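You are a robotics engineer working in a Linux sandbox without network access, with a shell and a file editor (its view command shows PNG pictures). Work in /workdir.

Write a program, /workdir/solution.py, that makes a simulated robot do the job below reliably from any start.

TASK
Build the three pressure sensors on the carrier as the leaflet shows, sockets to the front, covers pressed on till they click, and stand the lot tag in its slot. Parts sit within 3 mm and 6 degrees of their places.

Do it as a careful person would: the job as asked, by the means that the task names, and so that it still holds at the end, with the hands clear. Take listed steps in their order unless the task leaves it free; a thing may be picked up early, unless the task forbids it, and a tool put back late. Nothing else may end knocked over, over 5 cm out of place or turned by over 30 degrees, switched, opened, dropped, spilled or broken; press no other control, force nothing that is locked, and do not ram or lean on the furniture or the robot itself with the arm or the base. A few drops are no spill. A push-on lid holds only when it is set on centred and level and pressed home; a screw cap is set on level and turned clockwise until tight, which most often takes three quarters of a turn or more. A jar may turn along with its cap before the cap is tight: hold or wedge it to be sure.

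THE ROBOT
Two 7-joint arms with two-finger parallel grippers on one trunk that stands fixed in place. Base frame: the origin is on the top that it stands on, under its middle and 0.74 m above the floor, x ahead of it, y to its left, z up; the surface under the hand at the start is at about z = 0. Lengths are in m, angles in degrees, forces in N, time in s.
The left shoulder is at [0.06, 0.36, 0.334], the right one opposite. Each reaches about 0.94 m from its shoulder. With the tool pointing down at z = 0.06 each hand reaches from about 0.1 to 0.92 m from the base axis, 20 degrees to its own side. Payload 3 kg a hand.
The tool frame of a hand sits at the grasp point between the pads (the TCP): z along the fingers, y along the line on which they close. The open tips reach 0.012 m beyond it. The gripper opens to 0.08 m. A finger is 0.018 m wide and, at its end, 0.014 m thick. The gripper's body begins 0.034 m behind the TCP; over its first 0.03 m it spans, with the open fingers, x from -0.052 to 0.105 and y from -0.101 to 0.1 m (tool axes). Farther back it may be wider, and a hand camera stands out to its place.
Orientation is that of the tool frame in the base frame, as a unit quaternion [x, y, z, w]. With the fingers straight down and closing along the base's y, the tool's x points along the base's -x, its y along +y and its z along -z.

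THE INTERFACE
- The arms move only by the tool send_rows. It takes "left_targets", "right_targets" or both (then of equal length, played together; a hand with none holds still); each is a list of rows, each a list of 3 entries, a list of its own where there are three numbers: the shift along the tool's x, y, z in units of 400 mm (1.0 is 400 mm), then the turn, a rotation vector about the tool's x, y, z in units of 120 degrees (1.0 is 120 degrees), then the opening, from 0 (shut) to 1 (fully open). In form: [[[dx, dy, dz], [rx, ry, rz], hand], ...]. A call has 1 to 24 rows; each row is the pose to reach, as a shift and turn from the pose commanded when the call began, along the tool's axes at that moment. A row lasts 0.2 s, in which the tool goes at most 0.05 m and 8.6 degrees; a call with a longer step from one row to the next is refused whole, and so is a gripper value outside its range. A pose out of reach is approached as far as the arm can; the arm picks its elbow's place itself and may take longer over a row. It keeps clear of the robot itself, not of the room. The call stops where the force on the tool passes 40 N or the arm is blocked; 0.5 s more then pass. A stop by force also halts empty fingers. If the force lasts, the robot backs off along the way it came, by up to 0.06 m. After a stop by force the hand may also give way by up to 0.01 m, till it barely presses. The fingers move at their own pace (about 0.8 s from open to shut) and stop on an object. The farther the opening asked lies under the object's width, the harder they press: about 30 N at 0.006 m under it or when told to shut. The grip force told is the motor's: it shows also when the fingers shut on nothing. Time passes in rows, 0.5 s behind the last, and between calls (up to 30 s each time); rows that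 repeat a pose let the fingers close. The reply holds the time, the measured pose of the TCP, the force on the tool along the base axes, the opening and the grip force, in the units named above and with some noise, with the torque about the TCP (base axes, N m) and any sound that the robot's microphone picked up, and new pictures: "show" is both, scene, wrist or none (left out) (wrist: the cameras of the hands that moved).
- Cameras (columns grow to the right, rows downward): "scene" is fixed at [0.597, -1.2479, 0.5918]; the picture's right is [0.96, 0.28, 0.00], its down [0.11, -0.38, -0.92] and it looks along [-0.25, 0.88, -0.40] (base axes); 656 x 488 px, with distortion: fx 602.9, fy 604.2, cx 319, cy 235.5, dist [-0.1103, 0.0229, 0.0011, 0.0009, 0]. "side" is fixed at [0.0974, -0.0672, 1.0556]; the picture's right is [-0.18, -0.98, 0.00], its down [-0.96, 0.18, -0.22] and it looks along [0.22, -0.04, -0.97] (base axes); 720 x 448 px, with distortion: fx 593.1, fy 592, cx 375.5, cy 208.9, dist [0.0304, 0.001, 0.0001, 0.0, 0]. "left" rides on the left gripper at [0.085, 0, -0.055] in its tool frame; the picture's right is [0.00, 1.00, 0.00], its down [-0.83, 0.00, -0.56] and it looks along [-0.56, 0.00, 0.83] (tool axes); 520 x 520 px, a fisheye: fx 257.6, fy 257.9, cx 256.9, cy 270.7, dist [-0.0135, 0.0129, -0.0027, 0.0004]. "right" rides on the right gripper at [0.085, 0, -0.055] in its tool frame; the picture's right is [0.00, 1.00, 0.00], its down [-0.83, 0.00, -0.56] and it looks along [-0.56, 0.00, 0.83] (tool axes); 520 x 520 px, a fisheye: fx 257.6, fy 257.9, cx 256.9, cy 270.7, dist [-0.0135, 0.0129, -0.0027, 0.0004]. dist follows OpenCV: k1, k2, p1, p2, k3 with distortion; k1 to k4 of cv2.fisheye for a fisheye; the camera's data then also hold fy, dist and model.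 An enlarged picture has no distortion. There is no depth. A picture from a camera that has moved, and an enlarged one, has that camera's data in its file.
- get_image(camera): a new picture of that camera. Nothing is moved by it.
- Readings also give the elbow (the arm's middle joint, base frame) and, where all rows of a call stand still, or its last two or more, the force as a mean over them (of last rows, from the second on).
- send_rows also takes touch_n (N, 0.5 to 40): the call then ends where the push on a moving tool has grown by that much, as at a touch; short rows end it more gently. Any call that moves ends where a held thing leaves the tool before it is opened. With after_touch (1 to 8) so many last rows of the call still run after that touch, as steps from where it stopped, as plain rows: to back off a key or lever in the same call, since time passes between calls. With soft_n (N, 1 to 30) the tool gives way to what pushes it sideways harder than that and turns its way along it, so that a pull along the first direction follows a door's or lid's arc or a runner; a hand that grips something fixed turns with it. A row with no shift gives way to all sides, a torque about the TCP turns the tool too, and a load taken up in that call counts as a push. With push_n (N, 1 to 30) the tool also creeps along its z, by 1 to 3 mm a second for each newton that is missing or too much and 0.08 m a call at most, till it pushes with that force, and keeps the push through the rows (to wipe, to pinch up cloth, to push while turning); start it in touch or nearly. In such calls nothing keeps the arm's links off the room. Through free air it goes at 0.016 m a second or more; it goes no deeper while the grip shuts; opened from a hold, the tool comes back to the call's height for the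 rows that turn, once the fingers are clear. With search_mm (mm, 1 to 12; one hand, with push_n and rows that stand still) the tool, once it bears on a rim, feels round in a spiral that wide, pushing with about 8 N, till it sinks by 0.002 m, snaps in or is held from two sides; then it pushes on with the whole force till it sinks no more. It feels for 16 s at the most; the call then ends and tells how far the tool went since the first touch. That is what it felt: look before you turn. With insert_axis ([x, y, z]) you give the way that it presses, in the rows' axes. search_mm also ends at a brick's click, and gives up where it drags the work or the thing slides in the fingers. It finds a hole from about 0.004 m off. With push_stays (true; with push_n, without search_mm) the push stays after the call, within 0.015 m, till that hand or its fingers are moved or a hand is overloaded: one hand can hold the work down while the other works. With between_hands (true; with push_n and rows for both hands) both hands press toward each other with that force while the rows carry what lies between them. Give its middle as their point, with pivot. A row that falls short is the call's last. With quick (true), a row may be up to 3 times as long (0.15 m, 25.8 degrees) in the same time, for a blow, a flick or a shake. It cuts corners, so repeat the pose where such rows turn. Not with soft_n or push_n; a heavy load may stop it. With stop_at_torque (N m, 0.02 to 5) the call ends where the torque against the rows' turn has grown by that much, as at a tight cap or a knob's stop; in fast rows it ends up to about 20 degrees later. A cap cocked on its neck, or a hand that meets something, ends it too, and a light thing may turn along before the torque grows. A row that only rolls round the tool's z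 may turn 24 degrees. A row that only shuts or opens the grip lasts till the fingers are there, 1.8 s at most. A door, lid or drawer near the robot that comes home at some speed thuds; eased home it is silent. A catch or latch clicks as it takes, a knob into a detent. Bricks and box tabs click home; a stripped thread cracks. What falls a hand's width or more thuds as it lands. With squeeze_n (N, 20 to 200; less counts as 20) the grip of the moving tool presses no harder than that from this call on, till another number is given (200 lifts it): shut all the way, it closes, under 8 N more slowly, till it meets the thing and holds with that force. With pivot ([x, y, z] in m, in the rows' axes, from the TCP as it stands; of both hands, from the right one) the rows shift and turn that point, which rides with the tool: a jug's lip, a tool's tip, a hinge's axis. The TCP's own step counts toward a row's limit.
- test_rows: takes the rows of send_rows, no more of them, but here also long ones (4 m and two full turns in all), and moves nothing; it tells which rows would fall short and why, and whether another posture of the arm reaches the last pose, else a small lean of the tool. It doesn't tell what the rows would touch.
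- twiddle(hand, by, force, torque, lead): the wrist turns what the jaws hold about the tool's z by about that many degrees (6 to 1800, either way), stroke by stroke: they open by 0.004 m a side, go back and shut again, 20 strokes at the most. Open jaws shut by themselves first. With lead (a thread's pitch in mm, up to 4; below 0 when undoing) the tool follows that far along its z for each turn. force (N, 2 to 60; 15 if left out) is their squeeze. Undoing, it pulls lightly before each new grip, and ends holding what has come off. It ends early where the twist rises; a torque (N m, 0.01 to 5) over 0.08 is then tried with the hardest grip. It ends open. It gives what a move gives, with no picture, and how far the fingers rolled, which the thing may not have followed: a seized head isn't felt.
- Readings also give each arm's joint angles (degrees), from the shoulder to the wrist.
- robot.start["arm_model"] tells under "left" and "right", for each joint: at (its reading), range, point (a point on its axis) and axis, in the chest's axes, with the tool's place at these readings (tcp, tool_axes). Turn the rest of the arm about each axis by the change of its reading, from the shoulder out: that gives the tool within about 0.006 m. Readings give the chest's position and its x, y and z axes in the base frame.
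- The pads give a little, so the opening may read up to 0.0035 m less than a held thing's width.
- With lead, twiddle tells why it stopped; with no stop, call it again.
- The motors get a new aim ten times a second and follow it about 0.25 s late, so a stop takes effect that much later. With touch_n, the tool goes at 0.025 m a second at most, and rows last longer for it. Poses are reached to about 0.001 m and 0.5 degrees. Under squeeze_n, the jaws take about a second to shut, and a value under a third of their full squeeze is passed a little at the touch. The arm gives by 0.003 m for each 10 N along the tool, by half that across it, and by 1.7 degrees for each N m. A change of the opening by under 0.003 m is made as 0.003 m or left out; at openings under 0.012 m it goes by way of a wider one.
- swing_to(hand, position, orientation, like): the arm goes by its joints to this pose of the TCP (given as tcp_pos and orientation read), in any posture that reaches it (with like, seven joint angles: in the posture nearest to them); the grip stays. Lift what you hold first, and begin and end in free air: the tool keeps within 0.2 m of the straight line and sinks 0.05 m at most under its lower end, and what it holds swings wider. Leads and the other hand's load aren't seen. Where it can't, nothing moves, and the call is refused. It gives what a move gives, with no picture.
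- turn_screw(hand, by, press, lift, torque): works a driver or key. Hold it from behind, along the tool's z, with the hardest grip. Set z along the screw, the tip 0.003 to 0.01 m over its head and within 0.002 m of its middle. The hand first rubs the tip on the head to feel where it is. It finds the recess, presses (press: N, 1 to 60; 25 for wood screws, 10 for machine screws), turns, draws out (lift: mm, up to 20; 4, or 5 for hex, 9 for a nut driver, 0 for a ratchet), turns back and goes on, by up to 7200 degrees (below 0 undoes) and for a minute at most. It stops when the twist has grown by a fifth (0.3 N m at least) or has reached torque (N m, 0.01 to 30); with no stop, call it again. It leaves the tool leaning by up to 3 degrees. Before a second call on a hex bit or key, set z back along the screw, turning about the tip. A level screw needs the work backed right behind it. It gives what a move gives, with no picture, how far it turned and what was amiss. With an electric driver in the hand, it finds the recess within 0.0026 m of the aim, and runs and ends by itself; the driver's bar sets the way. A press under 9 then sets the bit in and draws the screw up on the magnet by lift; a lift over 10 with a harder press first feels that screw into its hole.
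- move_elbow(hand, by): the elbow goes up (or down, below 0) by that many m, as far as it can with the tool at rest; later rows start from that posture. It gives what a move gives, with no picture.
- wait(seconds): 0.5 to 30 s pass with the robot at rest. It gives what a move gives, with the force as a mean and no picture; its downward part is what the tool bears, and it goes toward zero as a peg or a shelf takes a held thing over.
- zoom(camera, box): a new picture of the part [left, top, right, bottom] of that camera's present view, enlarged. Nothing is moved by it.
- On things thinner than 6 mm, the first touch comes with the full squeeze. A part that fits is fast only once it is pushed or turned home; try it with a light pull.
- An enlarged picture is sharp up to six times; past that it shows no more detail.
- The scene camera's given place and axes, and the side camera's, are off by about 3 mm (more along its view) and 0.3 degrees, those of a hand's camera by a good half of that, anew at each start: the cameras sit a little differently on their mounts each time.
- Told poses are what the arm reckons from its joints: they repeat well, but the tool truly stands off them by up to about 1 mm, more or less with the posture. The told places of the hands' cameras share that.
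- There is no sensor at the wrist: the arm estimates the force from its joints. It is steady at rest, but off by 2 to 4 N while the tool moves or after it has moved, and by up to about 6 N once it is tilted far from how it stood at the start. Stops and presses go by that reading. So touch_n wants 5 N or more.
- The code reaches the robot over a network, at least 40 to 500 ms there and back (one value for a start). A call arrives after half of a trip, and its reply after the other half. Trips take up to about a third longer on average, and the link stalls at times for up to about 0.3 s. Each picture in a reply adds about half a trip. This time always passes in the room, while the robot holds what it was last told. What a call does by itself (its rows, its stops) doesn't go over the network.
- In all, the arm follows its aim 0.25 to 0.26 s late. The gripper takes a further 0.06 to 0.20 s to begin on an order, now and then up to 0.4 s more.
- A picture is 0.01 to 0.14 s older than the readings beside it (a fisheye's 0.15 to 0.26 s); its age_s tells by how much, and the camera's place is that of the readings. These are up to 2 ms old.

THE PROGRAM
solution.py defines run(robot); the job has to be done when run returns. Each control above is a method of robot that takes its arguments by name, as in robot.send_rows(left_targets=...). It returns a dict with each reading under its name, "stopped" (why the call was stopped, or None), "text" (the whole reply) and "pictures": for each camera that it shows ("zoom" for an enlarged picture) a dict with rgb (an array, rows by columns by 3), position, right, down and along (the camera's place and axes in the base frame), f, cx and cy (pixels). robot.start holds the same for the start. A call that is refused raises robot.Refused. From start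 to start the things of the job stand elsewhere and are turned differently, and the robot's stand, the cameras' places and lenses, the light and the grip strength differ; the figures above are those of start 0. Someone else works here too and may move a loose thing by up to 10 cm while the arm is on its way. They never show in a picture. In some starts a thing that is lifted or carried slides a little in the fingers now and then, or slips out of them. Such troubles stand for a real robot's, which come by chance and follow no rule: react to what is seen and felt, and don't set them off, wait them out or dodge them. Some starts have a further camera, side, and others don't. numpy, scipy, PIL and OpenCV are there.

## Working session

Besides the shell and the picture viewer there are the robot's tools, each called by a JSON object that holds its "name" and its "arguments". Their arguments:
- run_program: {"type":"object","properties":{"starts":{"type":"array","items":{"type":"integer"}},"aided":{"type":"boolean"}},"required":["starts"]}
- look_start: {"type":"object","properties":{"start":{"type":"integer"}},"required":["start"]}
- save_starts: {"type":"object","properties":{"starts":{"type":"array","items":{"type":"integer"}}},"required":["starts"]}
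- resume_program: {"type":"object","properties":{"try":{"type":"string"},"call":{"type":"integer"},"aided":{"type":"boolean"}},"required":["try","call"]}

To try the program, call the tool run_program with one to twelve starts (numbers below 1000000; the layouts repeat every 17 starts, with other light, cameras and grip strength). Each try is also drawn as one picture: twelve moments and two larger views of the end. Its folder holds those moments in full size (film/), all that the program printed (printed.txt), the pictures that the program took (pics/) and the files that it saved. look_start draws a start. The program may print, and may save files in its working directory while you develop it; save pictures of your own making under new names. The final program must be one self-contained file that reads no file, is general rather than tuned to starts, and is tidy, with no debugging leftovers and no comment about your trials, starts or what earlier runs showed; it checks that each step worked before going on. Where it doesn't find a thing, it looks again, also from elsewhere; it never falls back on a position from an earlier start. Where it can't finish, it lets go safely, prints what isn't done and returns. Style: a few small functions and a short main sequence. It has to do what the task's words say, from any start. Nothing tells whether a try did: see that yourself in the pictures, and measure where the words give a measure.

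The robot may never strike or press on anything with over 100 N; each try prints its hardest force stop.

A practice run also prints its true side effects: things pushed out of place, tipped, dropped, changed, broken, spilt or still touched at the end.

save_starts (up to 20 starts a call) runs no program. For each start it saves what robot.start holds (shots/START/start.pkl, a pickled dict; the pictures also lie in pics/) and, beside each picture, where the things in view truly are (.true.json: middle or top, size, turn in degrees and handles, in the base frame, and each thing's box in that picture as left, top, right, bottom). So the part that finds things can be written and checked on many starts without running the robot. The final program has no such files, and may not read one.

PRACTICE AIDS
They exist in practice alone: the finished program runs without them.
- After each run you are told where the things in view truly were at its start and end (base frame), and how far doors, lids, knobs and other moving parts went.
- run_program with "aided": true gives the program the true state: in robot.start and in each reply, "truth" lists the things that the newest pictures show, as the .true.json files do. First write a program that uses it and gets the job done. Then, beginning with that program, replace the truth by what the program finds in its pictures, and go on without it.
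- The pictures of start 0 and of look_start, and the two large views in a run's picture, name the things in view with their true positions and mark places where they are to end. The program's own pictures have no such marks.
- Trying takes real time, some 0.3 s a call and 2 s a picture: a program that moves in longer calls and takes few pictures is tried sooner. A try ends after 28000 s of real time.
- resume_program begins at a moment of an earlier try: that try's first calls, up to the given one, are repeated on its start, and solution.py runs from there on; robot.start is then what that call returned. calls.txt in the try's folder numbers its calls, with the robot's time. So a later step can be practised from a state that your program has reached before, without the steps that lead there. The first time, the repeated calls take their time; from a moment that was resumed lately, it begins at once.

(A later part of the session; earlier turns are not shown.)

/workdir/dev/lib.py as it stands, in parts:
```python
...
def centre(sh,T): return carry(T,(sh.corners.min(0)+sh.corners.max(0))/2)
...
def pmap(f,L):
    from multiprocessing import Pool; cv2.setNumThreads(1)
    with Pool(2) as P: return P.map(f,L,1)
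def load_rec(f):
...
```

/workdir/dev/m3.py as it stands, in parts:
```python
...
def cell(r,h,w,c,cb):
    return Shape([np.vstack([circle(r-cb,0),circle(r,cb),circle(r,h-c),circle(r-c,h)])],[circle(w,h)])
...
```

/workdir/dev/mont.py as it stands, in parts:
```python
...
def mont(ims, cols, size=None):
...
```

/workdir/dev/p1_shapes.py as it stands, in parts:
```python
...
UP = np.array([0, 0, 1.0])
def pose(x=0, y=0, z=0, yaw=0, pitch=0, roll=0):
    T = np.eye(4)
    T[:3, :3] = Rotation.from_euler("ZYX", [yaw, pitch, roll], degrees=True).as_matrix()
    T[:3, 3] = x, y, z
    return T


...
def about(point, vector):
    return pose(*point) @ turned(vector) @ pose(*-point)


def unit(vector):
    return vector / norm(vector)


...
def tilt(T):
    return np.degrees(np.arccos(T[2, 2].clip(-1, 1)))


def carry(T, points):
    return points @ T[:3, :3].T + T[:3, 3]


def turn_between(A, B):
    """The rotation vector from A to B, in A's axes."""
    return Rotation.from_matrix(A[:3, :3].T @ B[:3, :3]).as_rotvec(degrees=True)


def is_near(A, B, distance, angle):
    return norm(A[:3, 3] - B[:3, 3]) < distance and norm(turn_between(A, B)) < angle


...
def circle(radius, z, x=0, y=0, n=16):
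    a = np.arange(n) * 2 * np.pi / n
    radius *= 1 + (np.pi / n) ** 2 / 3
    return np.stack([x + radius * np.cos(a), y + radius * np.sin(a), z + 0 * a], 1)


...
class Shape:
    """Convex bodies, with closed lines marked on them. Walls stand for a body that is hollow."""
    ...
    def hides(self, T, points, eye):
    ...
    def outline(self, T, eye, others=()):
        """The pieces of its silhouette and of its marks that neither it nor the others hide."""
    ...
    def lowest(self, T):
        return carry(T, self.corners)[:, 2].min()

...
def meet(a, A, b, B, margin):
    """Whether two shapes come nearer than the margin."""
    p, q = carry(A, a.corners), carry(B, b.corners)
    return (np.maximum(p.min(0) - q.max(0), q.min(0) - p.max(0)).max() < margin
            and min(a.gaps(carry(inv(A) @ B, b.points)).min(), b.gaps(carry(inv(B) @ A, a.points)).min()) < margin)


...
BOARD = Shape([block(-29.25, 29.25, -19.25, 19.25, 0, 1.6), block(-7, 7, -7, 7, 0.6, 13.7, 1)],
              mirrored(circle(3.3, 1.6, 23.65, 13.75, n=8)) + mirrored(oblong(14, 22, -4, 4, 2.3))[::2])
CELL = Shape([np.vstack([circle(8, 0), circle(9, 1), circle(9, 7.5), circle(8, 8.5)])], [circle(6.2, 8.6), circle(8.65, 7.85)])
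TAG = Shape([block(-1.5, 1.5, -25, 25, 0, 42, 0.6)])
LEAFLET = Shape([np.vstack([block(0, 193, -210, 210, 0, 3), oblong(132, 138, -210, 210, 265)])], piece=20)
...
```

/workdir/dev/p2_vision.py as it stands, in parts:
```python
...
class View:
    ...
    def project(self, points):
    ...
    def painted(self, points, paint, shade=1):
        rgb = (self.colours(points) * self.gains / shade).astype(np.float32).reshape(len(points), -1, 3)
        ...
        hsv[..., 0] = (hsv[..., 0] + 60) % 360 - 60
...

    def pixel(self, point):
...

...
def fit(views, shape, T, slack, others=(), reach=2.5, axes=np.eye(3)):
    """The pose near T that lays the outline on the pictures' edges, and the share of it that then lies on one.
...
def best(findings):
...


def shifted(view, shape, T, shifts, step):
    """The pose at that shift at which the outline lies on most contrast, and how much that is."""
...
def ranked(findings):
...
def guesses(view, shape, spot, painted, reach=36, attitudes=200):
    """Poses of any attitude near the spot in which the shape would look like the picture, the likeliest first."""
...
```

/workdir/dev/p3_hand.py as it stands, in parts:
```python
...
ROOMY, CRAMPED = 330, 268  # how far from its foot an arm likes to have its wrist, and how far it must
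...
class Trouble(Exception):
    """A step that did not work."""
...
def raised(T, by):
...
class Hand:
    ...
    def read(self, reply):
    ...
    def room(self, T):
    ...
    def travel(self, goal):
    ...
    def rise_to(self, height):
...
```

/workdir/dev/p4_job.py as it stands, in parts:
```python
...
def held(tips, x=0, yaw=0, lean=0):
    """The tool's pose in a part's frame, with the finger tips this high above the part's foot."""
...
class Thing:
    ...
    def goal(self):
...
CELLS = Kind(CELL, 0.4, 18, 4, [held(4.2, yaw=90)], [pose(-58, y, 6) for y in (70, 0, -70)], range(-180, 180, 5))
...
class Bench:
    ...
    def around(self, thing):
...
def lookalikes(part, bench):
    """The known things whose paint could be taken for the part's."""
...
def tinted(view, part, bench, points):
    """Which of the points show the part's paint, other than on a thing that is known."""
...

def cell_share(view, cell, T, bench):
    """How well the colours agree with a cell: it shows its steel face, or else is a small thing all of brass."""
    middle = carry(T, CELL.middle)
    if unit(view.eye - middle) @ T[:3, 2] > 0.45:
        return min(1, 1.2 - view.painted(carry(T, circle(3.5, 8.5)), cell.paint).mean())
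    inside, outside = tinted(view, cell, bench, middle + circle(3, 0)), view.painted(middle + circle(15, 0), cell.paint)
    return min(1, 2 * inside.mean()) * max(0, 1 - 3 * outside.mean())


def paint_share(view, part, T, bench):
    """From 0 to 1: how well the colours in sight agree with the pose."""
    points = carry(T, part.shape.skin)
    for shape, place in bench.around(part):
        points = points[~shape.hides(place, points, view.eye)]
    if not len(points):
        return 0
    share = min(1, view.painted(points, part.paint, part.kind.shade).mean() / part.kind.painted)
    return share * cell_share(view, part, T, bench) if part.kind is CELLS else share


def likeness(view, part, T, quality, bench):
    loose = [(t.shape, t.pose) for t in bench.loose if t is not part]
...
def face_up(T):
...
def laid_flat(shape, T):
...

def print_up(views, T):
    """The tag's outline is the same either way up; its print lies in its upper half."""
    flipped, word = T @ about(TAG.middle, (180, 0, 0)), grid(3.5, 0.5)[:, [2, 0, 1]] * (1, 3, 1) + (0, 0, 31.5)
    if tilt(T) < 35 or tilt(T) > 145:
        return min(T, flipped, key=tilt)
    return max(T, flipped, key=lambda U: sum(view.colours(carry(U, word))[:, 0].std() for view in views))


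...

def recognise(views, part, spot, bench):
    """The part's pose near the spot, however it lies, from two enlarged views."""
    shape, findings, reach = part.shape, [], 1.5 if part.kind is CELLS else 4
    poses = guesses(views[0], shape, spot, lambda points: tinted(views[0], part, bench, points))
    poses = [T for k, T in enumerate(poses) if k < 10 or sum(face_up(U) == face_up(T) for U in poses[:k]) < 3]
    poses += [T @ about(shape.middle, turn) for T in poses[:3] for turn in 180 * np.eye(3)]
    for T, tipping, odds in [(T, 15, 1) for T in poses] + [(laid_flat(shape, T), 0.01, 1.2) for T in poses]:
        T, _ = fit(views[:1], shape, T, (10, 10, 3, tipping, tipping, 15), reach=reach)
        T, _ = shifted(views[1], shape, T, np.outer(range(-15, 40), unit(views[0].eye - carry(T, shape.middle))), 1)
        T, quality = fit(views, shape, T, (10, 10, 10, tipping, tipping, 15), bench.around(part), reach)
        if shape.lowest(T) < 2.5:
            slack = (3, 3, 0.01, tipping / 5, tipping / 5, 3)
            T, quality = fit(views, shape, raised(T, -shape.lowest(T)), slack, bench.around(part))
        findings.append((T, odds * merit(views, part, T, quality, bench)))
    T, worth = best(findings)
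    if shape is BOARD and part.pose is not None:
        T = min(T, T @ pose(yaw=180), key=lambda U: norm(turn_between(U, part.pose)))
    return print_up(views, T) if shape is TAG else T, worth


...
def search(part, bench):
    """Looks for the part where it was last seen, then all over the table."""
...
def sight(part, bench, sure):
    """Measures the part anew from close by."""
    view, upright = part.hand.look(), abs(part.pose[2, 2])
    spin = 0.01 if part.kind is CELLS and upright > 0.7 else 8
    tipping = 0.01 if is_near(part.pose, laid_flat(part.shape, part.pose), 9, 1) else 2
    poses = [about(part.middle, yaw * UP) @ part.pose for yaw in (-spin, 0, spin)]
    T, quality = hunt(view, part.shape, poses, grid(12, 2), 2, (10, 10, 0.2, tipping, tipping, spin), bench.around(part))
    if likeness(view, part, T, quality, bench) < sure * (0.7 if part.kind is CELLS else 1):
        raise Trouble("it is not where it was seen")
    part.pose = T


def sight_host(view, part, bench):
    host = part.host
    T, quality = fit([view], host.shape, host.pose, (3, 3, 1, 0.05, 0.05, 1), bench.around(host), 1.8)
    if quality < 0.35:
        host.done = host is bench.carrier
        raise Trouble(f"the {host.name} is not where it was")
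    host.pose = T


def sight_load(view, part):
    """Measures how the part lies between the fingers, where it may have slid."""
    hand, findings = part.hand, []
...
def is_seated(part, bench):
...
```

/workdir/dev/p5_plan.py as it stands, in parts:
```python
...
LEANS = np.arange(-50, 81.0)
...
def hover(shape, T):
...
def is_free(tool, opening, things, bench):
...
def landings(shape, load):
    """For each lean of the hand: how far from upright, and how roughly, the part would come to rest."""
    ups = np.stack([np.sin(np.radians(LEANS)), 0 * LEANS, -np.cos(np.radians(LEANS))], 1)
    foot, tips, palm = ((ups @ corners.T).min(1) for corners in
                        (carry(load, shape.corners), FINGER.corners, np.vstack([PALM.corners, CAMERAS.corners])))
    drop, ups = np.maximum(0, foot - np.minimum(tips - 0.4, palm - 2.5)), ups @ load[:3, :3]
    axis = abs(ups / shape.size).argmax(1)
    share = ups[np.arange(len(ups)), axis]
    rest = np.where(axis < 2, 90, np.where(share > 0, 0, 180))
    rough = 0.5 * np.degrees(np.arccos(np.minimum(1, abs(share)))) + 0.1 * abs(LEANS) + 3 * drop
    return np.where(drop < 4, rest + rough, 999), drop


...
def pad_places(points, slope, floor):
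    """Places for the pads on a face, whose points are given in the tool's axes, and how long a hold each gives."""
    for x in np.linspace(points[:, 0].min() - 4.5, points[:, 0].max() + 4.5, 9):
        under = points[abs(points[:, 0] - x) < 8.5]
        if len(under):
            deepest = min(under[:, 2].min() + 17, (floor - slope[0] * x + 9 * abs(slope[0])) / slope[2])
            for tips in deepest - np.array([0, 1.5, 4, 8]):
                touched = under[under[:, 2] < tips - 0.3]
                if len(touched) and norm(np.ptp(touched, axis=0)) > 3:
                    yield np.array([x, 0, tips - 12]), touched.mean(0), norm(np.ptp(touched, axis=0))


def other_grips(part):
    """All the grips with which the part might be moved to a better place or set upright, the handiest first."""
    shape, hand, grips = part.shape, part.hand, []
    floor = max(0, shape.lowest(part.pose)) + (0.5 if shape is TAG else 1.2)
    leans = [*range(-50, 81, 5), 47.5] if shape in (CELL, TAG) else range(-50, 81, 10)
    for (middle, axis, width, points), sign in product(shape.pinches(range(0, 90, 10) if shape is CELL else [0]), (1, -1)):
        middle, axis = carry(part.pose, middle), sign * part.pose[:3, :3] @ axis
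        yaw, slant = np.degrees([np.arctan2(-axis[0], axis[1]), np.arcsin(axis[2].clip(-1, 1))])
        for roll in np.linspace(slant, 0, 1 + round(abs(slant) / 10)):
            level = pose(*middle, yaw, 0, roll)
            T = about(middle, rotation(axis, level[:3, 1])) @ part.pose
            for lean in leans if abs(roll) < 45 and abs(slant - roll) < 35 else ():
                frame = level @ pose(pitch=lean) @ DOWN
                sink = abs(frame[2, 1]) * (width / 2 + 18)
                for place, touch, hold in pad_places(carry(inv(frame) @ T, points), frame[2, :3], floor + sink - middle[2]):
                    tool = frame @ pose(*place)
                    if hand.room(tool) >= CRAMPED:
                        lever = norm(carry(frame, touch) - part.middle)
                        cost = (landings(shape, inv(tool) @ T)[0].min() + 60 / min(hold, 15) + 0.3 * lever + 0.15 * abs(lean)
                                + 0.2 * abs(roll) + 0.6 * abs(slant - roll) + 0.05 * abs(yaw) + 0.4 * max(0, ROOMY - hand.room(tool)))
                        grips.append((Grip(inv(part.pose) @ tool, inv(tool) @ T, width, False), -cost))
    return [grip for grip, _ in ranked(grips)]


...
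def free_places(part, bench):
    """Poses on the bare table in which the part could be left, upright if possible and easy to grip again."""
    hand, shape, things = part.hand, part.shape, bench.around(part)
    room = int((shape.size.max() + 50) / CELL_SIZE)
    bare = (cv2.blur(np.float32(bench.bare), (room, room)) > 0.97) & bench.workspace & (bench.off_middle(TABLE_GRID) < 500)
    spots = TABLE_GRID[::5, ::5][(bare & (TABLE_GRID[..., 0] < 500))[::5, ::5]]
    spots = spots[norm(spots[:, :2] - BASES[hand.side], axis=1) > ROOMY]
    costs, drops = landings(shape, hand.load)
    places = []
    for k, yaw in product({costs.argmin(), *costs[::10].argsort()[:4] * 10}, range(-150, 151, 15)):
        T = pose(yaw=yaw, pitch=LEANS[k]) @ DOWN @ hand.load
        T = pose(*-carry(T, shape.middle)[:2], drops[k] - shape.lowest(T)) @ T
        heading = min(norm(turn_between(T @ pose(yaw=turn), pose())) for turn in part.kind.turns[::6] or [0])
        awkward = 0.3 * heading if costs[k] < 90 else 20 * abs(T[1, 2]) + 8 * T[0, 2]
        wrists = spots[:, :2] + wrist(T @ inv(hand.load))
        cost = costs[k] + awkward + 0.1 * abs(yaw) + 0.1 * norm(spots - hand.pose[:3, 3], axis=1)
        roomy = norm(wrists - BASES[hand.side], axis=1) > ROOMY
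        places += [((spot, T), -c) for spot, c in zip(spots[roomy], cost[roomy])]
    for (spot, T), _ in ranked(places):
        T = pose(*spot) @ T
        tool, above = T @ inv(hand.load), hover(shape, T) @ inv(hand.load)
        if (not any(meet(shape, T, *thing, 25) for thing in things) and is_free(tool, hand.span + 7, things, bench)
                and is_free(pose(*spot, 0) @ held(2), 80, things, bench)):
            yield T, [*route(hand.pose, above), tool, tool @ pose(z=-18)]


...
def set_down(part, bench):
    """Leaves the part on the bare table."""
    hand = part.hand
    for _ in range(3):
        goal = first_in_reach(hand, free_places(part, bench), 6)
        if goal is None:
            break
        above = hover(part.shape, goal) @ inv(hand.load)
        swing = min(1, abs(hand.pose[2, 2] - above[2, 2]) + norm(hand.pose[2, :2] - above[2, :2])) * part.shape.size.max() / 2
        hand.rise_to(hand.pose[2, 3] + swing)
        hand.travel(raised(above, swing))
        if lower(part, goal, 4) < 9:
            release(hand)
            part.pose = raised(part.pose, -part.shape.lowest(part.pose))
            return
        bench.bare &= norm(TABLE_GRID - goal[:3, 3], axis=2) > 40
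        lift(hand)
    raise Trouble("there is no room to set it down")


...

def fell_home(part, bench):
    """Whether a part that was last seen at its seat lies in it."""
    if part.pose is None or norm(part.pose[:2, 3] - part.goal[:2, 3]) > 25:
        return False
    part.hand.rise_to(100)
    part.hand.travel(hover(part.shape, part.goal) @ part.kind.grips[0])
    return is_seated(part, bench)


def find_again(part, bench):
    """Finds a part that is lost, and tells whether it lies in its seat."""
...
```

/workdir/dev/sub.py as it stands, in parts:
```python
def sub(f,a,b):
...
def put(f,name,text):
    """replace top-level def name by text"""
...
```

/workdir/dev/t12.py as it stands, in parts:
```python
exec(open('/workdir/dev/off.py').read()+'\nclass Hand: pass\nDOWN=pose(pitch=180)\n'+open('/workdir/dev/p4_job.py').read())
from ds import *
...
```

```bash
cd /workdir; cat dev/off.py dev/sub.py dev/crop.py dev/mont.py dev/t15.py; cat dev/ds.py | head -40; for d in runs/0*; do n=$(ls $d/rec*.pkl 2>/dev/null | wc -l); [ $n -gt 0 ] && echo $d $n; done
```

```text
import sys; sys.path.insert(0,'/workdir/dev')
from truth import *
from mont import mont
import time
exec(open('/workdir/dev/p1_shapes.py').read()+open('/workdir/dev/p2_vision.py').read())
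np.set_printoptions(suppress=True,precision=2,linewidth=200)
CAM_R=np.array([[0,1,0],[-0.8268,0,-0.5626],[-0.5626,0,0.8268]])
def tool_of(pic):
    A=np.array([pic[k] for k in ('right','down','along')]); R=A.T@CAM_R
    T=np.eye(4); T[:3,:3]=R; T[:3,3]=pic['position']*1000-R@(85,0,-55); return T
def hand_at(T,w): return [(PALM,T),(FINGER,T@pose(y=w/2)),(FINGER,T@pose(y=-w/2,yaw=180))]
def view_of(path,w=80):
    p=loadpic(path); return View(p,0,hand_at(tool_of(p),w))
SH={'housing':HOUSING,'cover':COVER,'board':BOARD,'cell':CELL,'tag':TAG,'leaflet':LEAFLET}
def true_pose(t):
    k=t['name'].split()[-1]; c=np.array(t['centre'])*1000
    return pose(c[0],c[1],t['foot_top_z'][0]*1000,t['yaw']+90)@pose({'housing':7,'leaflet':-96.5}.get(k,0))
def draw(view,items,scale=2,gain=1.2):
    im=cv2.resize((255*(view.camera['rgb'][...,::-1]/255.)**(1/gain)).astype(np.uint8),None,fx=scale,fy=scale,interpolation=cv2.INTER_CUBIC)
    for sh,T,*col in items:
        E=sh.outline(T,view.eye,[] if sh in (PALM,FINGER) else view.screens); E=E[view.shows(E).all(1)]
        for a,b in ((view.project(E)+.5)*scale-.5)*16:
            cv2.line(im,tuple((a*.85+b*.15).astype(int)),tuple((a*.15+b*.85).astype(int)),col[0] if col else (0,255,0),1,cv2.LINE_AA,4)
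    return im[::-1,::-1].copy()
def ypr(T): return np.r_[T[:3,3],Rotation.from_matrix(T[:3,:3]).as_euler('ZYX',degrees=True)]
def surveys(s): 
    d=sorted(glob.glob(f'/workdir/runs/008_start{s}'))[0]
    return [view_of(f) for f in sorted(glob.glob(d+'/pics/*.png')) if '000_' not in f]
def surveys(s):
    d=[d for d in sorted(glob.glob(f'/workdir/runs/0*_start{s}')) if d.split('/')[-1][:3] in('021','024','025')][-1]
    return [view_of(f) for f in sorted(glob.glob(d+'/pics/*.png')) if '000_' not in f][:3]
def sub(f,a,b):
    s=open(f).read(); assert s.count(a)==1,(f,a,s.count(a)); open(f,'w').write(s.replace(a,b))
def put(f,name,text):
    """replace top-level def name by text"""
    import re
    s=open(f).read(); m=re.search(r'^def '+name+r'\(.*?(?=^\S|\Z)',s[:],re.S|re.M) 
    i=s.index('\ndef '+name+'(')+1; j=re.search(r'\n\n\n|\Z',s[i:]).start()+i
    open(f,'w').write(s[:i]+text.strip('\n')+(s[j:] if j<len(s) else '\n'))
import cv2,glob,sys,numpy as np
sys.path.insert(0,'/workdir/dev'); from mont import mont
h=int(sys.argv[1]); cols=int(sys.argv[2]); ims=[]
for pat in sys.argv[3:]:
  for f in sorted(glob.glob(pat)):
    i=cv2.imread(f); g=(i[...,1]>200)&(i[...,0]<90)&(i[...,2]<90); ys,xs=np.nonzero(g); y,x=(int(ys.mean()),int(xs.mean())) if len(ys) else (260,260)
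    i=cv2.copyMakeBorder(i,h,h,h,h,0); c=cv2.resize(i[y:y+2*h,x:x+2*h],(260,260),interpolation=cv2.INTER_CUBIC)
    cv2.putText(c,f.split('/')[-1][:-4],(2,12),0,.45,(0,255,255),1); ims.append(c)
cv2.imwrite('/workdir/v/a.png',mont(ims,cols))
import sys, cv2, numpy as np
def mont(ims, cols, size=None):
    if size: ims=[cv2.resize(i,(size,int(size*i.shape[0]/i.shape[1])),interpolation=cv2.INTER_AREA if size<i.shape[1] else cv2.INTER_CUBIC) for i in ims]
    h=max(i.shape[0] for i in ims); w=max(i.shape[1] for i in ims)
    rows=(len(ims)+cols-1)//cols
    out=np.zeros((rows*h,cols*w,3),np.uint8)
    for k,i in enumerate(ims):
        if i.ndim==2: i=cv2.cvtColor(i,cv2.COLOR_GRAY2BGR)
        out[k//cols*h:k//cols*h+i.shape[0],k%cols*w:k%cols*w+i.shape[1]]=i
    return out
if __name__=='__main__':
    out,cols,size,rot=sys.argv[1],int(sys.argv[2]),int(sys.argv[3]),int(sys.argv[4])
    ims=[]
    for f in sys.argv[5:]:
        i=cv2.imread(f)
        if rot: i=i[::-1,::-1].copy()
        cv2.putText(i,f.split('/')[-1][:-4],(4,14),0,0.45,(0,255,255),1)
        ims.append(i)
    cv2.imwrite(out,mont(ims,cols,size))
exec(open('/workdir/dev/lib.py').read())
def case(d):
    b,p,V=setup(d); t0=time.time(); rng=np.random.default_rng(int(d['id'][-4:])); c=np.array(d['truth']['centre'])*1000
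    v=V[-1]; spot=c+np.r_[rng.uniform(-15,15,2),0]; s=spot-v['zoom'].eye; spot=spot+s*(8+p.shape.middle[2]-spot[2])/s[2]
    v['zoom'].match_light(v['wide'],spot+grid(30,3))
    T,m=recognise([v['zoom'] for v in V[::-1]],p,spot,b); t1=time.time(); p.pose=T
    s=f"{d['id'][4:]} {p.name[:10]} {d['truth']['tilt']}: {'' if good(d,p,T) else 'BAD '}{m:.2f} t{tilt(T):.0f} {(centre(p.shape,T)-c).round()} "
    try:
        g,o=choose_grip(p,b); tool=T@g.tool; e=Rotation.from_matrix((tool@DOWN)[:3,:3]).as_euler('ZXY',degrees=True).round()
        L=landings(p.shape,g.load)[0]
        s+='direct' if g.direct else f"w{g.width:.0f}/{o:.0f} yaw,roll,lean {e} land {L.min():.0f}@{LEANS[L.argmin()]:.0f}"
    except Trouble: s+='NO GRIP'
    return s+f" {t1-t0:.0f}s {time.time()-t1:.0f}s",d['id'],T
R=pmap(case,sorted([d for d in drops() if d['id'] not in STALE],key=lambda d:-d['truth']['tilt']))
for s,*_ in R:
    if not('direct' in s and ' t0 ' in s and 'BAD' not in s and float(s.split(': ')[1].split()[0])>.45): print(s)
pickle.dump(R,open('/tmp/R2.pkl','wb'))
import pickle,glob,cv2,numpy as np
def drops(pat='*'):
    for f in sorted(glob.glob(f'/workdir/runs/{pat}/drop*.pkl')):
        d=pickle.load(open(f,'rb')); d['id']=f.split('/')[-2].replace('start','')+'_'+f[-8:-4]
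        if d['truth']['centre'][2]<.08 and d['views']: yield d
def sheet(ims,name,cols=5,size=320):
    out=np.zeros((-(-len(ims)//cols)*size,cols*size,3),np.uint8)
    for i,(im,t) in enumerate(ims):
        im=cv2.resize(im,(size,size),interpolation=cv2.INTER_AREA)
        for k,tt in enumerate(t.split('\n')):
            cv2.putText(im,tt,(2,13+14*k),0,.45,(0,0,0),3); cv2.putText(im,tt,(2,13+14*k),0,.45,(0,255,255),1)
        out[i//cols*size:(i//cols+1)*size,i%cols*size:(i%cols+1)*size]=im
    cv2.imwrite(name,out)
if __name__=='__main__':
    sheet([(d['views'][0]['zoom']['rgb'][::-1,::-1,::-1].copy(),f"{d['id']} {d['name'][:14]}\ntilt {d['truth']['tilt']} {d['truth']['centre']}") for d in drops() if d['truth']['tilt']>3],'/workdir/v/a.png')
runs/026_start10 4
runs/026_start3 10
runs/027_start0 25
runs/027_start1 10
runs/027_start2 1
runs/028_start0 3
runs/028_start13 9
runs/028_start2 11
runs/028_start3 9
runs/028_start4 64
runs/028_start6 9
runs/029_start13 11
runs/029_start2 42
runs/029_start3 1
runs/029_start4 46
runs/029_start6 3
runs/030_start1 17
runs/030_start2 38
runs/030_start4 3
runs/033_start2 9
runs/035_start2 3
runs/036_start2 2
runs/037_start10 23
runs/037_start11 238
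runs/037_start7 39
runs/037_start8 9
```

```bash
cd /workdir; python3 dev/rep.py 037 | cut -c1-900
```

```text
== 037_start7 t 1551s elbow max|y| [172 467 621] c126 min z [ 323 -230  479] c971
  . 
  c78 FELL black hous r0/0:1.72 [c97 sight it is not where it was seen] r82/0:0.22 r0/0:1.59 . 
  c152 FELL white hous r180/9:0.02 r180/9:0.01 r33/9:0.03 r9/9:1.45 . 
  c228 FELL cell white r98/148:-0.0 r149/148:0.4 r87/148:0.01 r0/148:0.03 r47/148:0.0 r38/148:0.01 r73/148:0.0 r61/0:0.01 r113/148:0.02 O102 O102 r90/90:0.51 O12 r0/0:0.95 . O4 
  c399 FELL cell black r0/0:0.78 O4 . O5 
  c463 FELL cell blue r23/0:0.04 r0/0:1.19 . O3 . . 
  c571 FELL yellow board r39/39:0.47 r151/39:0.09 r129/39:-0.0 r118/39:-0.0 r137/39:0.05 O3 r0/0:1.11 . . 
  c714 FELL black cover r1/0:0.7 . 
  c771 FELL blue cover . 
  c806 FELL lot tag r14/90:0.0 r90/90:0.56 O90 r87/90:0.42 r0/90:0.01 r113/90:-0.0 r79/90:-0.0 O8 [c909 sight it is not where it was seen] r90/90:0.5 r90/90:0.47 r128/90:0.03 r109/90:0.01 r79/90:-0.0 O9 . 
  cpu 341 wall 1293
== 037_start8 t 800s elbow max|y| [ 216 -437  610] c197 min z [242 201 553] c110
  
  c56 FELL blue hous r14/14:0.98 . . . O3 . O3 . O4 
  c224 FELL cell blue r0/0:1.04 . . 
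  c289 FELL green board r0/0:1.05 . 
  c333 FELL yellow board r139/0:0.01 r0/0:1.21 . 
  c392 FELL white cover . . . 
  c475 FELL lot tag r0/0:0.45 r0/0:0.45 r112/0:0.02 r87/0:0.0 . 
  cpu 112 wall 620
== 037_start10 t 1323s elbow max|y| [229 452 597] c293 min z [357 354 471] c234
  
  c61 FELL blue hous r10/10:1.48 . 
  c114 FELL black hous r90/98:0.0 r82/98:0.48 r128/98:0.01 r65/98:0.0 r132/98:0.03 r84/98:0.13 r0/98:0.02 r180/98:0.06 O4 [c205 sight it is not where it was seen] r180/180:0.84 O98 H5.8 r90/90:0.85 O10 O0 [c272 sight it is not where it was seen] r0/0:1.67 . 
  c318 FELL white hous r0/0:1.51 . O3 
  c369 FELL cell white r0/0:0.84 . O4 
  c414 FELL cell black r6/0:0.56 O4 . O5 . O3 
  c514 FELL red board r0/0:0.74 . 
  c558 FELL green board r12/11:0.59 . O2 . . 
  c674 SLIP r0/0:0.76 . 
  c726 FELL blue cover r80/0:-0.0 r0/0:0.58 . 
  c795 FELL lot tag r13/13:0.22 r45/13:0.01 r90/13:0.06 . 
  cpu 277 wall 1099
== 037_start11 t 4410s elbow max|y| [ 106 -624  520] c1940 min z [ 314 -168  408] c2905
  
  c61 FELL blue hous . 
  c76 FELL black hous r77/9:0.0 r8/9:1.25 . [c123 sight it is not where it was seen] r0/0:1.18 . O5 
  c172 FELL cell white r141/90:0.06 r139/90:0.12 r90/0:0.0 r105/90:-0.0 r34/0:0.01 r106/90:-0.0 r180/0:0.0 r0/0:0.01 r107/90:-0.0 r98/90:-0.0 r71/0:0.01 r106/90:0.08 r87/90:-0.0 r70/90:-0.0 r131/90:-0.0 [c314 search it is nowhere to be seen] r90/90:0.13 r82/90:0.08 r97/90:-0.0 r33/0:0.01 r67/90:-0.0 r75/0:0.0 r180/0:0.0 r23/0:0.0 r107/90:-0.0 r43/0:0.0 r59/90:-0.0 r180/0:0.0 r84/90:-0.0 r114/90:0.04 r70/90:-0.0 r0/90:0.0 [c463 search it is nowhere to be seen] r148/90:0.04 r90/90:0.09 r67/90:-0.0 r22/0:0.02 r110/90:-0.0 r24/0:0.01 r38/0:0 r22/0:0.0 r108/90:-0.0 r99/90:-0.0 r35/0:0 r73/90:-0.0 r84/90:-0.0 r104/90:0.08 r70/90:-0.0 r97/90:0.0 [c612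 search it is nowhere to be seen] r180/90:0.04 r142/90:0.15 r7/0:0.01 r107/90:-0.0 r110/90:-0.0 r180/0:0.0 r99/0:0.0 r0/0:0.02 r107/90:-0.0 r60/90:-0.0 r28/0:0.01 r68/0:0.0 r45/0:0.0 r86/90:-0.0 r180/90:0.06 r70/90:-0.0 r95/90:0.0 [c769 search it i
  c1486 FELL cell black r153/0:-0.0 r31/90:-0.0 r142/90:0.06 r69/90:0.01 r0/0:0.02 r90/90:0.0 r0/0:0.01 r40/90:0.0 r107/90:-0.0 r0/0:0.52 . 
  c1612 FELL cell blue r0/180:0.02 r0/180:0.03 r35/180:0.01 r174/180:0.18 r136/90:0.07 r82/0:0.01 r47/90:-0.0 r0/180:0.01 r31/180:0.0 O99 r129/90:0.27 r180/90:0.11 r128/90:-0.0 r54/90:0.04 r0/90:0.0 r90/90:0.0 r0/90:0.03 r48/90:0.02 O31 [c1780 sight it is not where it was seen] r130/90:0.26 r30/90:-0.0 r139/90:0.08 r57/90:0.01 r0/90:0.01 r0/90:0.02 r0/90:0.02 r30/90:0.01 O31 [c1855 sight it is not where it was seen] r90/90:0.26 r30/90:-0.0 r143/90:0.14 r0/90:0.01 r31/90:0.0 r31/90:0.01 r0/90:0.02 r31/90:0.03 O11 r0/0:0.55 . 
  c1988 FELL red board r0/0:0.55 . O3 
  c2036 FELL green board r0/0:0.45 . 
  c2080 FELL yellow board r0/0:0.45 r1/0:0.51 O2 O0 [c2127 take it is not between the fingers] r0/0:0.31 r81/0:0.0 r80/0:-0.0 r114/0:0.11 r113/0:0.17 O0 O0 
  c2202 SLIP r1/0:0.37 r77/0:0.01 r111/0:-0.0 r66/0:0.1 r113/0:0.16 O0 [c2257 take it is not between the fingers] r2/0:0.34 r83/0:0.0 r110/0:-0.0 r90/0:0.2 . [c2331 sight_host the white housing is not where it was] . r0/0:0.8 . . 
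  c2426 FELL blue cover r117/0:-0.0 r0/0:1.15 . 
  c2491 FELL lot tag [c2494 put_in the right hand fell short] [c2498 put_in the right hand fell short] [c2502 put_in the right hand fell short] [c2506 put_in the right hand fell short] r101/90:0.06 r19/90:0.0 r88/90:0.17 r90/90:0.01 r92/90:0.0 O8 
  c2580 SLIP r89/90:0.31 r74/90:0.08 r101/90:0.04 r0/90:0.01 r87/90:0.0 O9 O0 [c2653 sight it is not where it was seen] r90/90:0.15 r90/90:0.28 r101/90:0.05 r94/90:0.0 O90 r91/90:0.15 r100/90:0.04 r85/90:0.0 r78/90:-0.0 r78/90:0.02 r21/90:-0.0 r93/90:0.02 [c2784 search it is nowhere to be seen] r91/90:0.11 r100/90:0.04 r96/90:0.0 r23/90:0.01 r110/90:0.08 r21/90:-0.0 r73/90:0.09 [c2861 search it is nowhere to be seen] r89/90:0.24 r101/90:0.05 r85/90:0.0 O10 [c2911 sight it is not where it was seen] [c2911 GAVE UP the lot tag could not be put in] 
  cpu 1458 wall 4077
```

```bash
cd /workdir; cat > dev/t30.py <<'E'
exec(open('/workdir/dev/lib.py').read())
import json,os
def classify(f):
    d,b,p,V=load_rec(f); t=d['t']
    if not t: return None
    off=norm((d['spot']-np.array(t['centre'])*1000)[:2])
    known=any(o.kind is p.kind and o is not p and o.pose is not None and norm(o.middle-np.array(t['centre'])*1000)<8 for o in b.parts)
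    return dict(f=f,name=p.name,pos=bool(off<27 and not known),off=float(off),tilt=t['tilt'],c=t['centre'],was=float(d['result'][1]),spot=d['spot'].tolist())
if __name__=='__main__':
    F=sorted(f for r in ('028','029','030','033','035','036','037','038','039','04*') for f in glob.glob(f'/workdir/runs/{r}_*/rec*.pkl'))
    R=[r for r in pmap(classify,F) if r]
    keep=[]
    for r in R:
        same=[k for k in keep if k['name']==r['name'] and k['f'].split('/')[-2][4:]==r['f'].split('/')[-2][4:] and k['pos']==r['pos'] and norm(np.array(k['spot'])-r['spot'])<15 and k['tilt']==r['tilt']]
        if len(same)<(3 if r['pos'] else 1): keep.append(r)
    json.dump(keep,open('/workdir/dev/recset.json','w'))
    from collections import Counter
    print(Counter((r['name'].split()[0] if 'cell' in r['name'] else r['name'].split()[-1],r['pos']) for r in keep))
    for r in keep:
        if r['pos'] and r['was']<.5: print(r['f'][14:-4],r['name'][:14],r['tilt'],round(r['was'],2),round(r['off']))
    print('neg',[(r['f'][14:-4],r['name'][:8],round(r['was'],2),round(r['off'])) for r in keep if not r['pos'] and r['was']>.09])
E
python3 dev/t30.py
```

```text
Counter({('cell', False): 131, ('cell', True): 41, ('board', True): 31, ('tag', False): 18, ('housing', True): 15, ('housing', False): 14, ('tag', True): 12, ('board', False): 10, ('cover', True): 7, ('cover', False): 4})
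028_start4/rec0150 cell of the wh 90 0.23 3
028_start4/rec0233 cell of the wh 90 0.3 3
028_start4/rec0308 cell of the wh 90 0.19 3
029_start2/rec0165 cell of the bl 0 0.44 3
029_start2/rec0311 cell of the bl 0 0.46 3
029_start4/rec0166 cell of the bl 0 0.42 4
029_start4/rec0310 cell of the bl 0 0.43 4
030_start1/rec0184 cell of the bl 0 0.43 5
030_start2/rec0186 cell of the wh 0 0.49 1
037_start10/rec0137 black housing 98 0.48 4
037_start10/rec0814 lot tag 13 0.22 2
037_start11/rec0187 cell of the wh 90 0.06 1
037_start11/rec0195 cell of the wh 90 0.12 27
037_start11/rec0328 cell of the wh 90 0.13 1
037_start11/rec0336 cell of the wh 90 0.08 27
037_start11/rec0477 cell of the wh 90 0.04 1
037_start11/rec0485 cell of the wh 90 0.09 27
037_start11/rec1517 cell of the bl 90 0.06 1
037_start11/rec1651 cell of the bl 180 0.18 2
037_start11/rec1659 cell of the bl 90 0.07 1
037_start11/rec1720 cell of the bl 90 0.27 2
037_start11/rec1728 cell of the bl 90 0.11 1
037_start11/rec1795 cell of the bl 90 0.26 2
037_start11/rec1811 cell of the bl 90 0.08 5
037_start11/rec1870 cell of the bl 90 0.26 2
037_start11/rec2051 green board 0 0.45 0
037_start11/rec2095 yellow board 0 0.45 3
037_start11/rec2142 yellow board 0 0.31 2
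037_start11/rec2217 yellow board 0 0.37 4
037_start11/rec2272 yellow board 0 0.34 1
037_start11/rec2541 lot tag 90 0.17 9
037_start11/rec2595 lot tag 90 0.31 7
037_start11/rec2668 lot tag 90 0.15 11
037_start11/rec2676 lot tag 90 0.28 21
037_start11/rec2721 lot tag 90 0.15 11
037_start11/rec2798 lot tag 90 0.11 11
037_start7/rec0251 cell of the wh 148 0.4 3
037_start7/rec0591 yellow board 39 0.47 4
037_start7/rec0864 lot tag 90 0.42 9
037_start7/rec0924 lot tag 90 0.5 8
037_start7/rec0932 lot tag 90 0.47 20
037_start8/rec0490 lot tag 0 0.45 3
neg [('028_start4/rec0166', 'cell of ', 0.43, 151), ('028_start4/rec0182', 'cell of ', 0.1, 82), ('028_start4/rec0257', 'cell of ', 0.1, 69), ('028_start4/rec0265', 'cell of ', 0.1, 82), ('028_start4/rec0273', 'cell of ', 0.35, 149), ('028_start4/rec0636', 'cell of ', 0.55, 7), ('028_start4/rec0653', 'cell of ', 0.32, 7), ('028_start4/rec0685', 'cell of ', 0.39, 111), ('028_start4/rec0693', 'cell of ', 0.17, 156), ('028_start4/rec0709', 'cell of ', 0.09, 81), ('029_start13/rec0253', 'cell of ', 0.31, 18), ('029_start2/rec0319', 'cell of ', 0.13, 10), ('029_start2/rec0639', 'cell of ', 0.23, 19), ('029_start4/rec0190', 'cell of ', 0.1, 78), ('029_start4/rec0334', 'cell of ', 0.13, 74), ('030_start1/rec0200', 'cell of ', 0.46, 43), ('030_start1/rec0208', 'cell of ', 0.17, 13), ('030_start1/rec0262', 'cell of ', 0.22, 44), ('030_start1/rec0270', 'cell of ', 0.26, 32), ('030_start2/rec0194', 'cell of ', 0.3, 11), ('030_start4/rec0382', 'white co', 0.21, 86), ('030_start4/rec0390', 'white co', 0.6, 28), ('037_start10/rec0169', 'black ho', 0.13, 473), ('037_start11/rec2103', 'yellow b', 0.51, 44), ('037_start11/rec2166', 'yellow b', 0.11, 223), ('037_start11/rec2174', 'yellow b', 0.17, 211), ('037_start7/rec0112', 'black ho', 0.22, 71), ('037_start7/rec0599',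 'yellow b', 0.09, 60), ('037_start8/rec0498', 'lot tag', 0.45, 35)]
```

```bash
cd /workdir; cat > dev/t31.py <<'E'
exec(open('/workdir/dev/lib.py').read())
import json
def crop(v,c,r=22,n=200):
    uv=v.project(c); h=r/v.pixel(c)
    M=np.array([[n/2/h,0,n/2-uv[0]*n/2/h],[0,n/2/h,n/2-uv[1]*n/2/h]])
    im=cv2.warpAffine((v.camera['rgb']*v.gains*1.2).clip(0,255).astype(np.uint8)[...,::-1],M,(n,n),flags=cv2.INTER_CUBIC)
    return im[::-1,::-1].copy()
if __name__=='__main__':
    ims=[]
    for a in sys.argv[2:]:
        f=f'/workdir/runs/{a}.pkl'; d,b,p,V=load_rec(f); c=np.array(d['t']['centre'])*1000
        for v in V:
            im=crop(v,c,float(sys.argv[1])); cv2.putText(im,a[4:].replace('start','').replace('rec','')+f" t{d['t']['tilt']}",(2,12),0,.45,(0,255,255),1); ims.append(im)
    cv2.imwrite('/workdir/v/a.png',mont(ims,6))
E
rm -f v/a.png; python3 dev/t31.py 20 028_start4/rec0150 029_start2/rec0165 029_start4/rec0166 037_start11/rec0187 037_start11/rec1517 037_start11/rec1651 037_start11/rec1659 037_start11/rec1720 037_start11/rec1811 037_start7/rec0251 030_start1/rec0184 030_start2/rec0186
```

```text
(no output)
```

View /workdir/v/a.png

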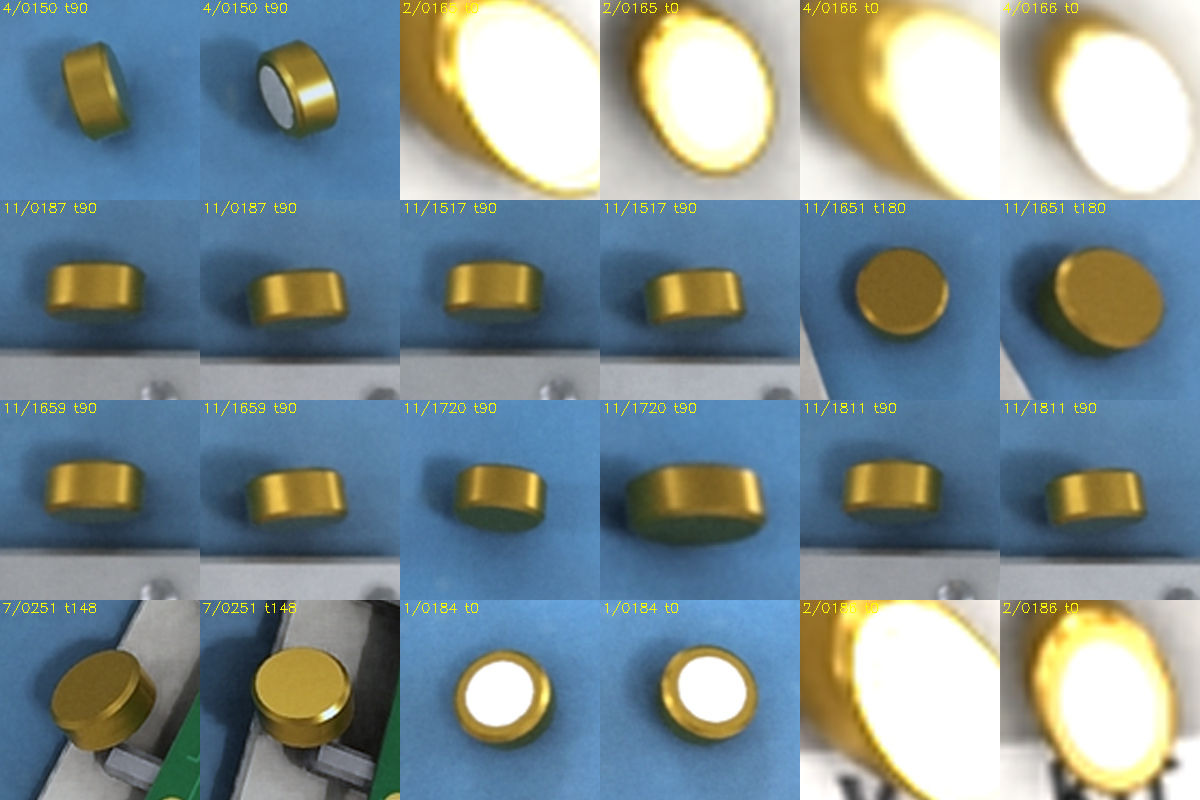

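```bash
cd /workdir; cp -r dev /tmp/dev_037; cat > /tmp/e.py <<'E'
import sys; sys.path.insert(0,'/workdir/dev')
from sub import *
f='/workdir/dev/p1_shapes.py'
sub(f,'''CELL = Shape([np.vstack([circle(8, 0), circle(9, 1), circle(9, 7.5), circle(8, 8.5)])], [circle(6.2, 8.6), circle(8.65, 7.85)])''',
'''CELL = Shape([np.vstack([circle(8, 0), circle(9, 1), circle(9, 7.5), circle(8, 8.5)])],
             [circle(6.2, 8.6), circle(8.65, 7.85), circle(8.65, 0.65)])''')
f='/workdir/dev/p4_job.py'
put(f,'cell_share','''
def cell_share(view, cell, T, bench):
    """How well the colours agree with a cell. Its brass shows as such only where it mirrors the ceiling."""
    middle, rim = carry(T, CELL.middle), circle(1, 0, n=24)
    points = carry(T, np.vstack([9 * rim + CELL.middle, 7.2 * rim + 8.5 * UP, 5 * rim]))
    normals, sight = np.vstack([rim, 0 * rim + UP, 0 * rim - UP]) @ T[:3, :3].T, unit(view.eye - middle)
    bright = points[(normals @ sight > 0.25) & (2 * normals @ sight * normals[:, 2] > sight[2] + 0.1)]
    brass = min(1, 2 * tinted(view, cell, bench, bright).mean()) if len(bright) else 0.5
    if sight @ T[:3, 2] > 0.35:
        return brass * min(1, 1.2 - view.painted(carry(T, circle(3.5, 8.5)), cell.paint).mean())
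    return brass * max(0, 1 - 3 * view.painted(middle + circle(15, 0), cell.paint).mean())
''')
put(f,'paint_share','''
def paint_share(view, part, T, bench):
    """From 0 to 1: how well the colours in sight agree with the pose."""
    points = carry(T, part.shape.skin)
    for shape, place in bench.around(part):
        points = points[~shape.hides(place, points, view.eye)]
    if not len(points):
        return 0
    if part.kind is CELLS:
        return cell_share(view, part, T, bench)
    return min(1, view.painted(points, part.paint, part.kind.shade).mean() / part.kind.painted)
''')
put(f,'merit','''
def merit(views, part, T, bench):
    """How much of the pictures a pose explains, and whether the part could lie like that."""
    shape, others, seen = part.shape, bench.around(part), 0
    if any(t.kind is part.kind and norm(t.middle - carry(T, shape.middle)) < 6.5 for t in lookalikes(part, bench)):
        return 0
    for view in views:
        U, quality = fit([view], shape, T, (1, 1, 0.01, 0.01, 0.01, 0.5), others, 1.5)
        rays = view.outline(shape, U, others)[0] - view.eye
        length = (norm(np.cross(rays[:, 0], rays[:, 1]), axis=1) / norm(rays[:, 0], axis=1)).sum()
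        agrees = np.exp(-(norm(U[:3, 3] - T[:3, 3]) / 3.5) ** 2)
        seen += length / (4 * np.sort(shape.size)[1:].sum()) * (quality - 0.3) * agrees
    stands = shape.lowest(T) < 3 and (shape is BOARD or is_flat(shape, T))
    rests = stands or any(meet(shape, T, *other, 3.5) for other in others)
    possible = 1 if rests and not any(meet(shape, T, *other, -2.5) for other in others) else 0.25
    return seen * np.mean([paint_share(view, part, T, bench) for view in views]) * possible


def settled(views, part, T, tipping, bench):
    """The pose near T that fits both views, and its merit."""
    shape, others, reach = part.shape, bench.around(part), 1.5 if part.kind is CELLS else 4
    T, _ = fit(views[:1], shape, T, (10, 10, 3, tipping, tipping, 15), reach=reach)
    T, _ = shifted(views[1], shape, T, np.outer(range(-15, 40), unit(views[0].eye - carry(T, shape.middle))), 1)
    T, _ = fit(views, shape, T, (10, 10, 10, tipping, tipping, 15), others, reach)
    if shape.lowest(T) < 3:
        T, _ = fit(views, shape, raised(T, -shape.lowest(T)), (3, 3, 0.01, tipping / 5, tipping / 5, 3), others)
    return T, merit(views, part, T, bench) * (1.2 if tipping < 1 else 1)
''')
put(f,'recognise','''
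def recognise(views, part, spot, bench):
    """The part's pose near the spot, however it lies, from two enlarged views."""
    shape = part.shape
    poses = guesses(views[0], shape, spot, lambda points: tinted(views[0], part, bench, points))
    poses = [T for k, T in enumerate(poses) if k < 10 or sum(face_up(U) == face_up(T) for U in poses[:k]) < 3]
    poses += [T @ about(shape.middle, turn) for T in poses[:3] for turn in 180 * np.eye(3)]
    findings = ranked(settled(views, part, T, 15, bench) for T in poses)
    poses = [laid_flat(shape, T) for T in poses + [T for T, _ in findings[:3]]]
    if shape is CELL:
        poses += [pose(*carry(poses[-3], CELL.middle), yaw, 90) @ pose(*-CELL.middle) for yaw in range(0, 360, 20)]
    T, worth = best(findings + [settled(views, part, T, 0.01, bench) for T in poses])
    if shape is BOARD and part.pose is not None:
        T = min(T, T @ pose(yaw=180), key=lambda U: norm(turn_between(U, part.pose)))
    return print_up(views, T) if shape is TAG else T, worth
''')
sub(f,'''def print_up(''','''def is_flat(shape, T):
    return is_near(T, laid_flat(shape, T), 9, 1)


def print_up(''')
sub(f,'''0.01 if is_near(part.pose, laid_flat(part.shape, part.pose), 9, 1) else 2''','''0.01 if is_flat(part.shape, part.pose) else 2''')
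E
python3 /tmp/e.py; cat > dev/t32.py <<'E'
exec(open('/workdir/dev/lib.py').read())
import json,re
def case(r):
    d,b,p,V=load_rec(r['f']); t0=time.time(); T,m=recognise(V,p,d['spot'],b)
    k='cell' if p.kind is CELLS else p.name.split()[-1]
    c=[t for t in d['truth'] if t['name'].endswith(k) and (k in('cell','tag') or t['name'].startswith(p.paint))]
    t=min(c,key=lambda t:norm(np.array(t['centre'])*1000-centre(p.shape,T))); e=centre(p.shape,T)-np.array(t['centre'])*1000
    ok=norm(e)<5 and abs(tilt(T)-t['tilt'])<8
    return dict(r,now=float(m),ok=bool(ok),e=e.round().tolist(),t=round(tilt(T)),tt=t['tilt'],dt=time.time()-t0,T=T.tolist())
if __name__=='__main__':
    S=json.load(open('/workdir/dev/recset.json')); rng=np.random.default_rng(0)
    S=[r for r in S if re.search(sys.argv[1],r['name']+r['f']) and (r['pos'] and (r['was']<.7 or rng.random()<float(sys.argv[2])) or not r['pos'] and (r['was']>.06 or rng.random()<float(sys.argv[2])/2))]
    R=pmap(case,S); json.dump(R,open('/tmp/R32.json','w'))
    s=lambda r:f"{r['f'][14:-4].replace('start','').replace('rec','')} {r['name'][:8]} {r['was']:.2f}>{r['now']:.2f} t{r['t']}/{r['tt']} {r['e']}"
    print(len(R),'mean time',np.mean([r['dt'] for r in R]))
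    print('POS weak or wrong'); [print(' ',s(r),'' if r['ok'] else 'WRONG') for r in R if r['pos'] and (not r['ok'] or r['now']<.5)]
    print('NEG false'); [print(' ',s(r)) for r in R if not r['pos'] and not r['ok'] and r['now']>.1]
    print('pos quantiles',np.percentile([r['now'] for r in R if r['pos']],[0,10,50,90]))
E
time python3 dev/t32.py . 0.3
```

```text
Still running in the background as job /tmp/bash_jobs.1000/af76c6ef56ed (pid 8855).
```

```bash
cd /workdir; cat > /tmp/e.py <<'E'
import sys; sys.path.insert(0,'/workdir/dev')
from sub import *
f='/workdir/dev/p5_plan.py'
sub(f,'''    rough = 0.5 * np.degrees(np.arccos(np.minimum(1, abs(share)))) + 0.1 * abs(LEANS) + 3 * drop
    return np.where(drop < 4, rest + rough, 999), drop''','''    rough = (0.5 * np.degrees(np.arccos(np.minimum(1, abs(share)))) + 3 * drop) * np.where(rest, 1, 8 if shape is TAG else 1)
    return np.where(drop < 4, rest + rough + 0.1 * abs(LEANS), 999), drop''')
sub(f,'''on a face, whose points are given in the tool's axes, and how long a hold each gives."""''','''on a face, whose points are given in the tool's axes, and how poor a hold each gives."""''')
sub(f,'''                    yield np.array([x, 0, tips - 12]), touched.mean(0), norm(np.ptp(touched, axis=0))''',
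'''                    weakness = 60 / min(15, norm(np.ptp(touched, axis=0))) + 25 / (0.5 + tips - touched[:, 2].min())
                    yield np.array([x, 0, tips - 12]), touched.mean(0), weakness''')
sub(f,'for place, touch, hold in pad_places','for place, touch, weakness in pad_places')
sub(f,'+ 60 / min(hold, 15) + 0.3 * lever','+ weakness + 0.3 * lever')
sub(f,'''                and is_free(pose(*spot, 0) @ held(2), 80, things, bench)):''','''                and all(is_free(pose(*spot) @ grip, 80, things, bench) for grip in (held(2), part.kind.grips[0]))):''')
sub(f,'''            part.pose = raised(part.pose, -part.shape.lowest(part.pose))
''','''            T = laid_flat(part.shape, part.pose)
            part.pose = raised(T, -part.shape.lowest(T))
''')
put(f,'fell_home','''
def fell_home(part, bench):
    """Whether a part that was last seen at its seat lies in it."""
    if part.pose is None or norm(part.pose[:2, 3] - part.goal[:2, 3]) > 25:
        return False
    hand, above = part.hand, hover(part.shape, part.goal)
    hand.rise_to(100)
    hand.travel(above @ max(part.kind.grips, key=lambda grip: min(ROOMY, round(hand.room(above @ grip)))))
    return is_seated(part, bench)
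''')
f='/workdir/dev/p4_job.py'
put(f,'sight_host','''
def sight_host(view, part, bench):
    """Measures anew where the part is to go, if enough of that is in sight."""
    host, others = part.host, bench.around(part.host)
    if len(view.outline(host.shape, host.pose, others)[0]) > 11:
        T, quality = fit([view], host.shape, host.pose, (3, 3, 1, 0.05, 0.05, 1), others, 1.8)
        if quality < 0.35:
            host.done = host is bench.carrier
            raise Trouble(f"the {host.name} is not where it was")
        host.pose = T
''')
E
python3 /tmp/e.py; cat /tmp/bash_jobs.1000/af76c6ef56ed/stdout
```

```text
(no output)
```

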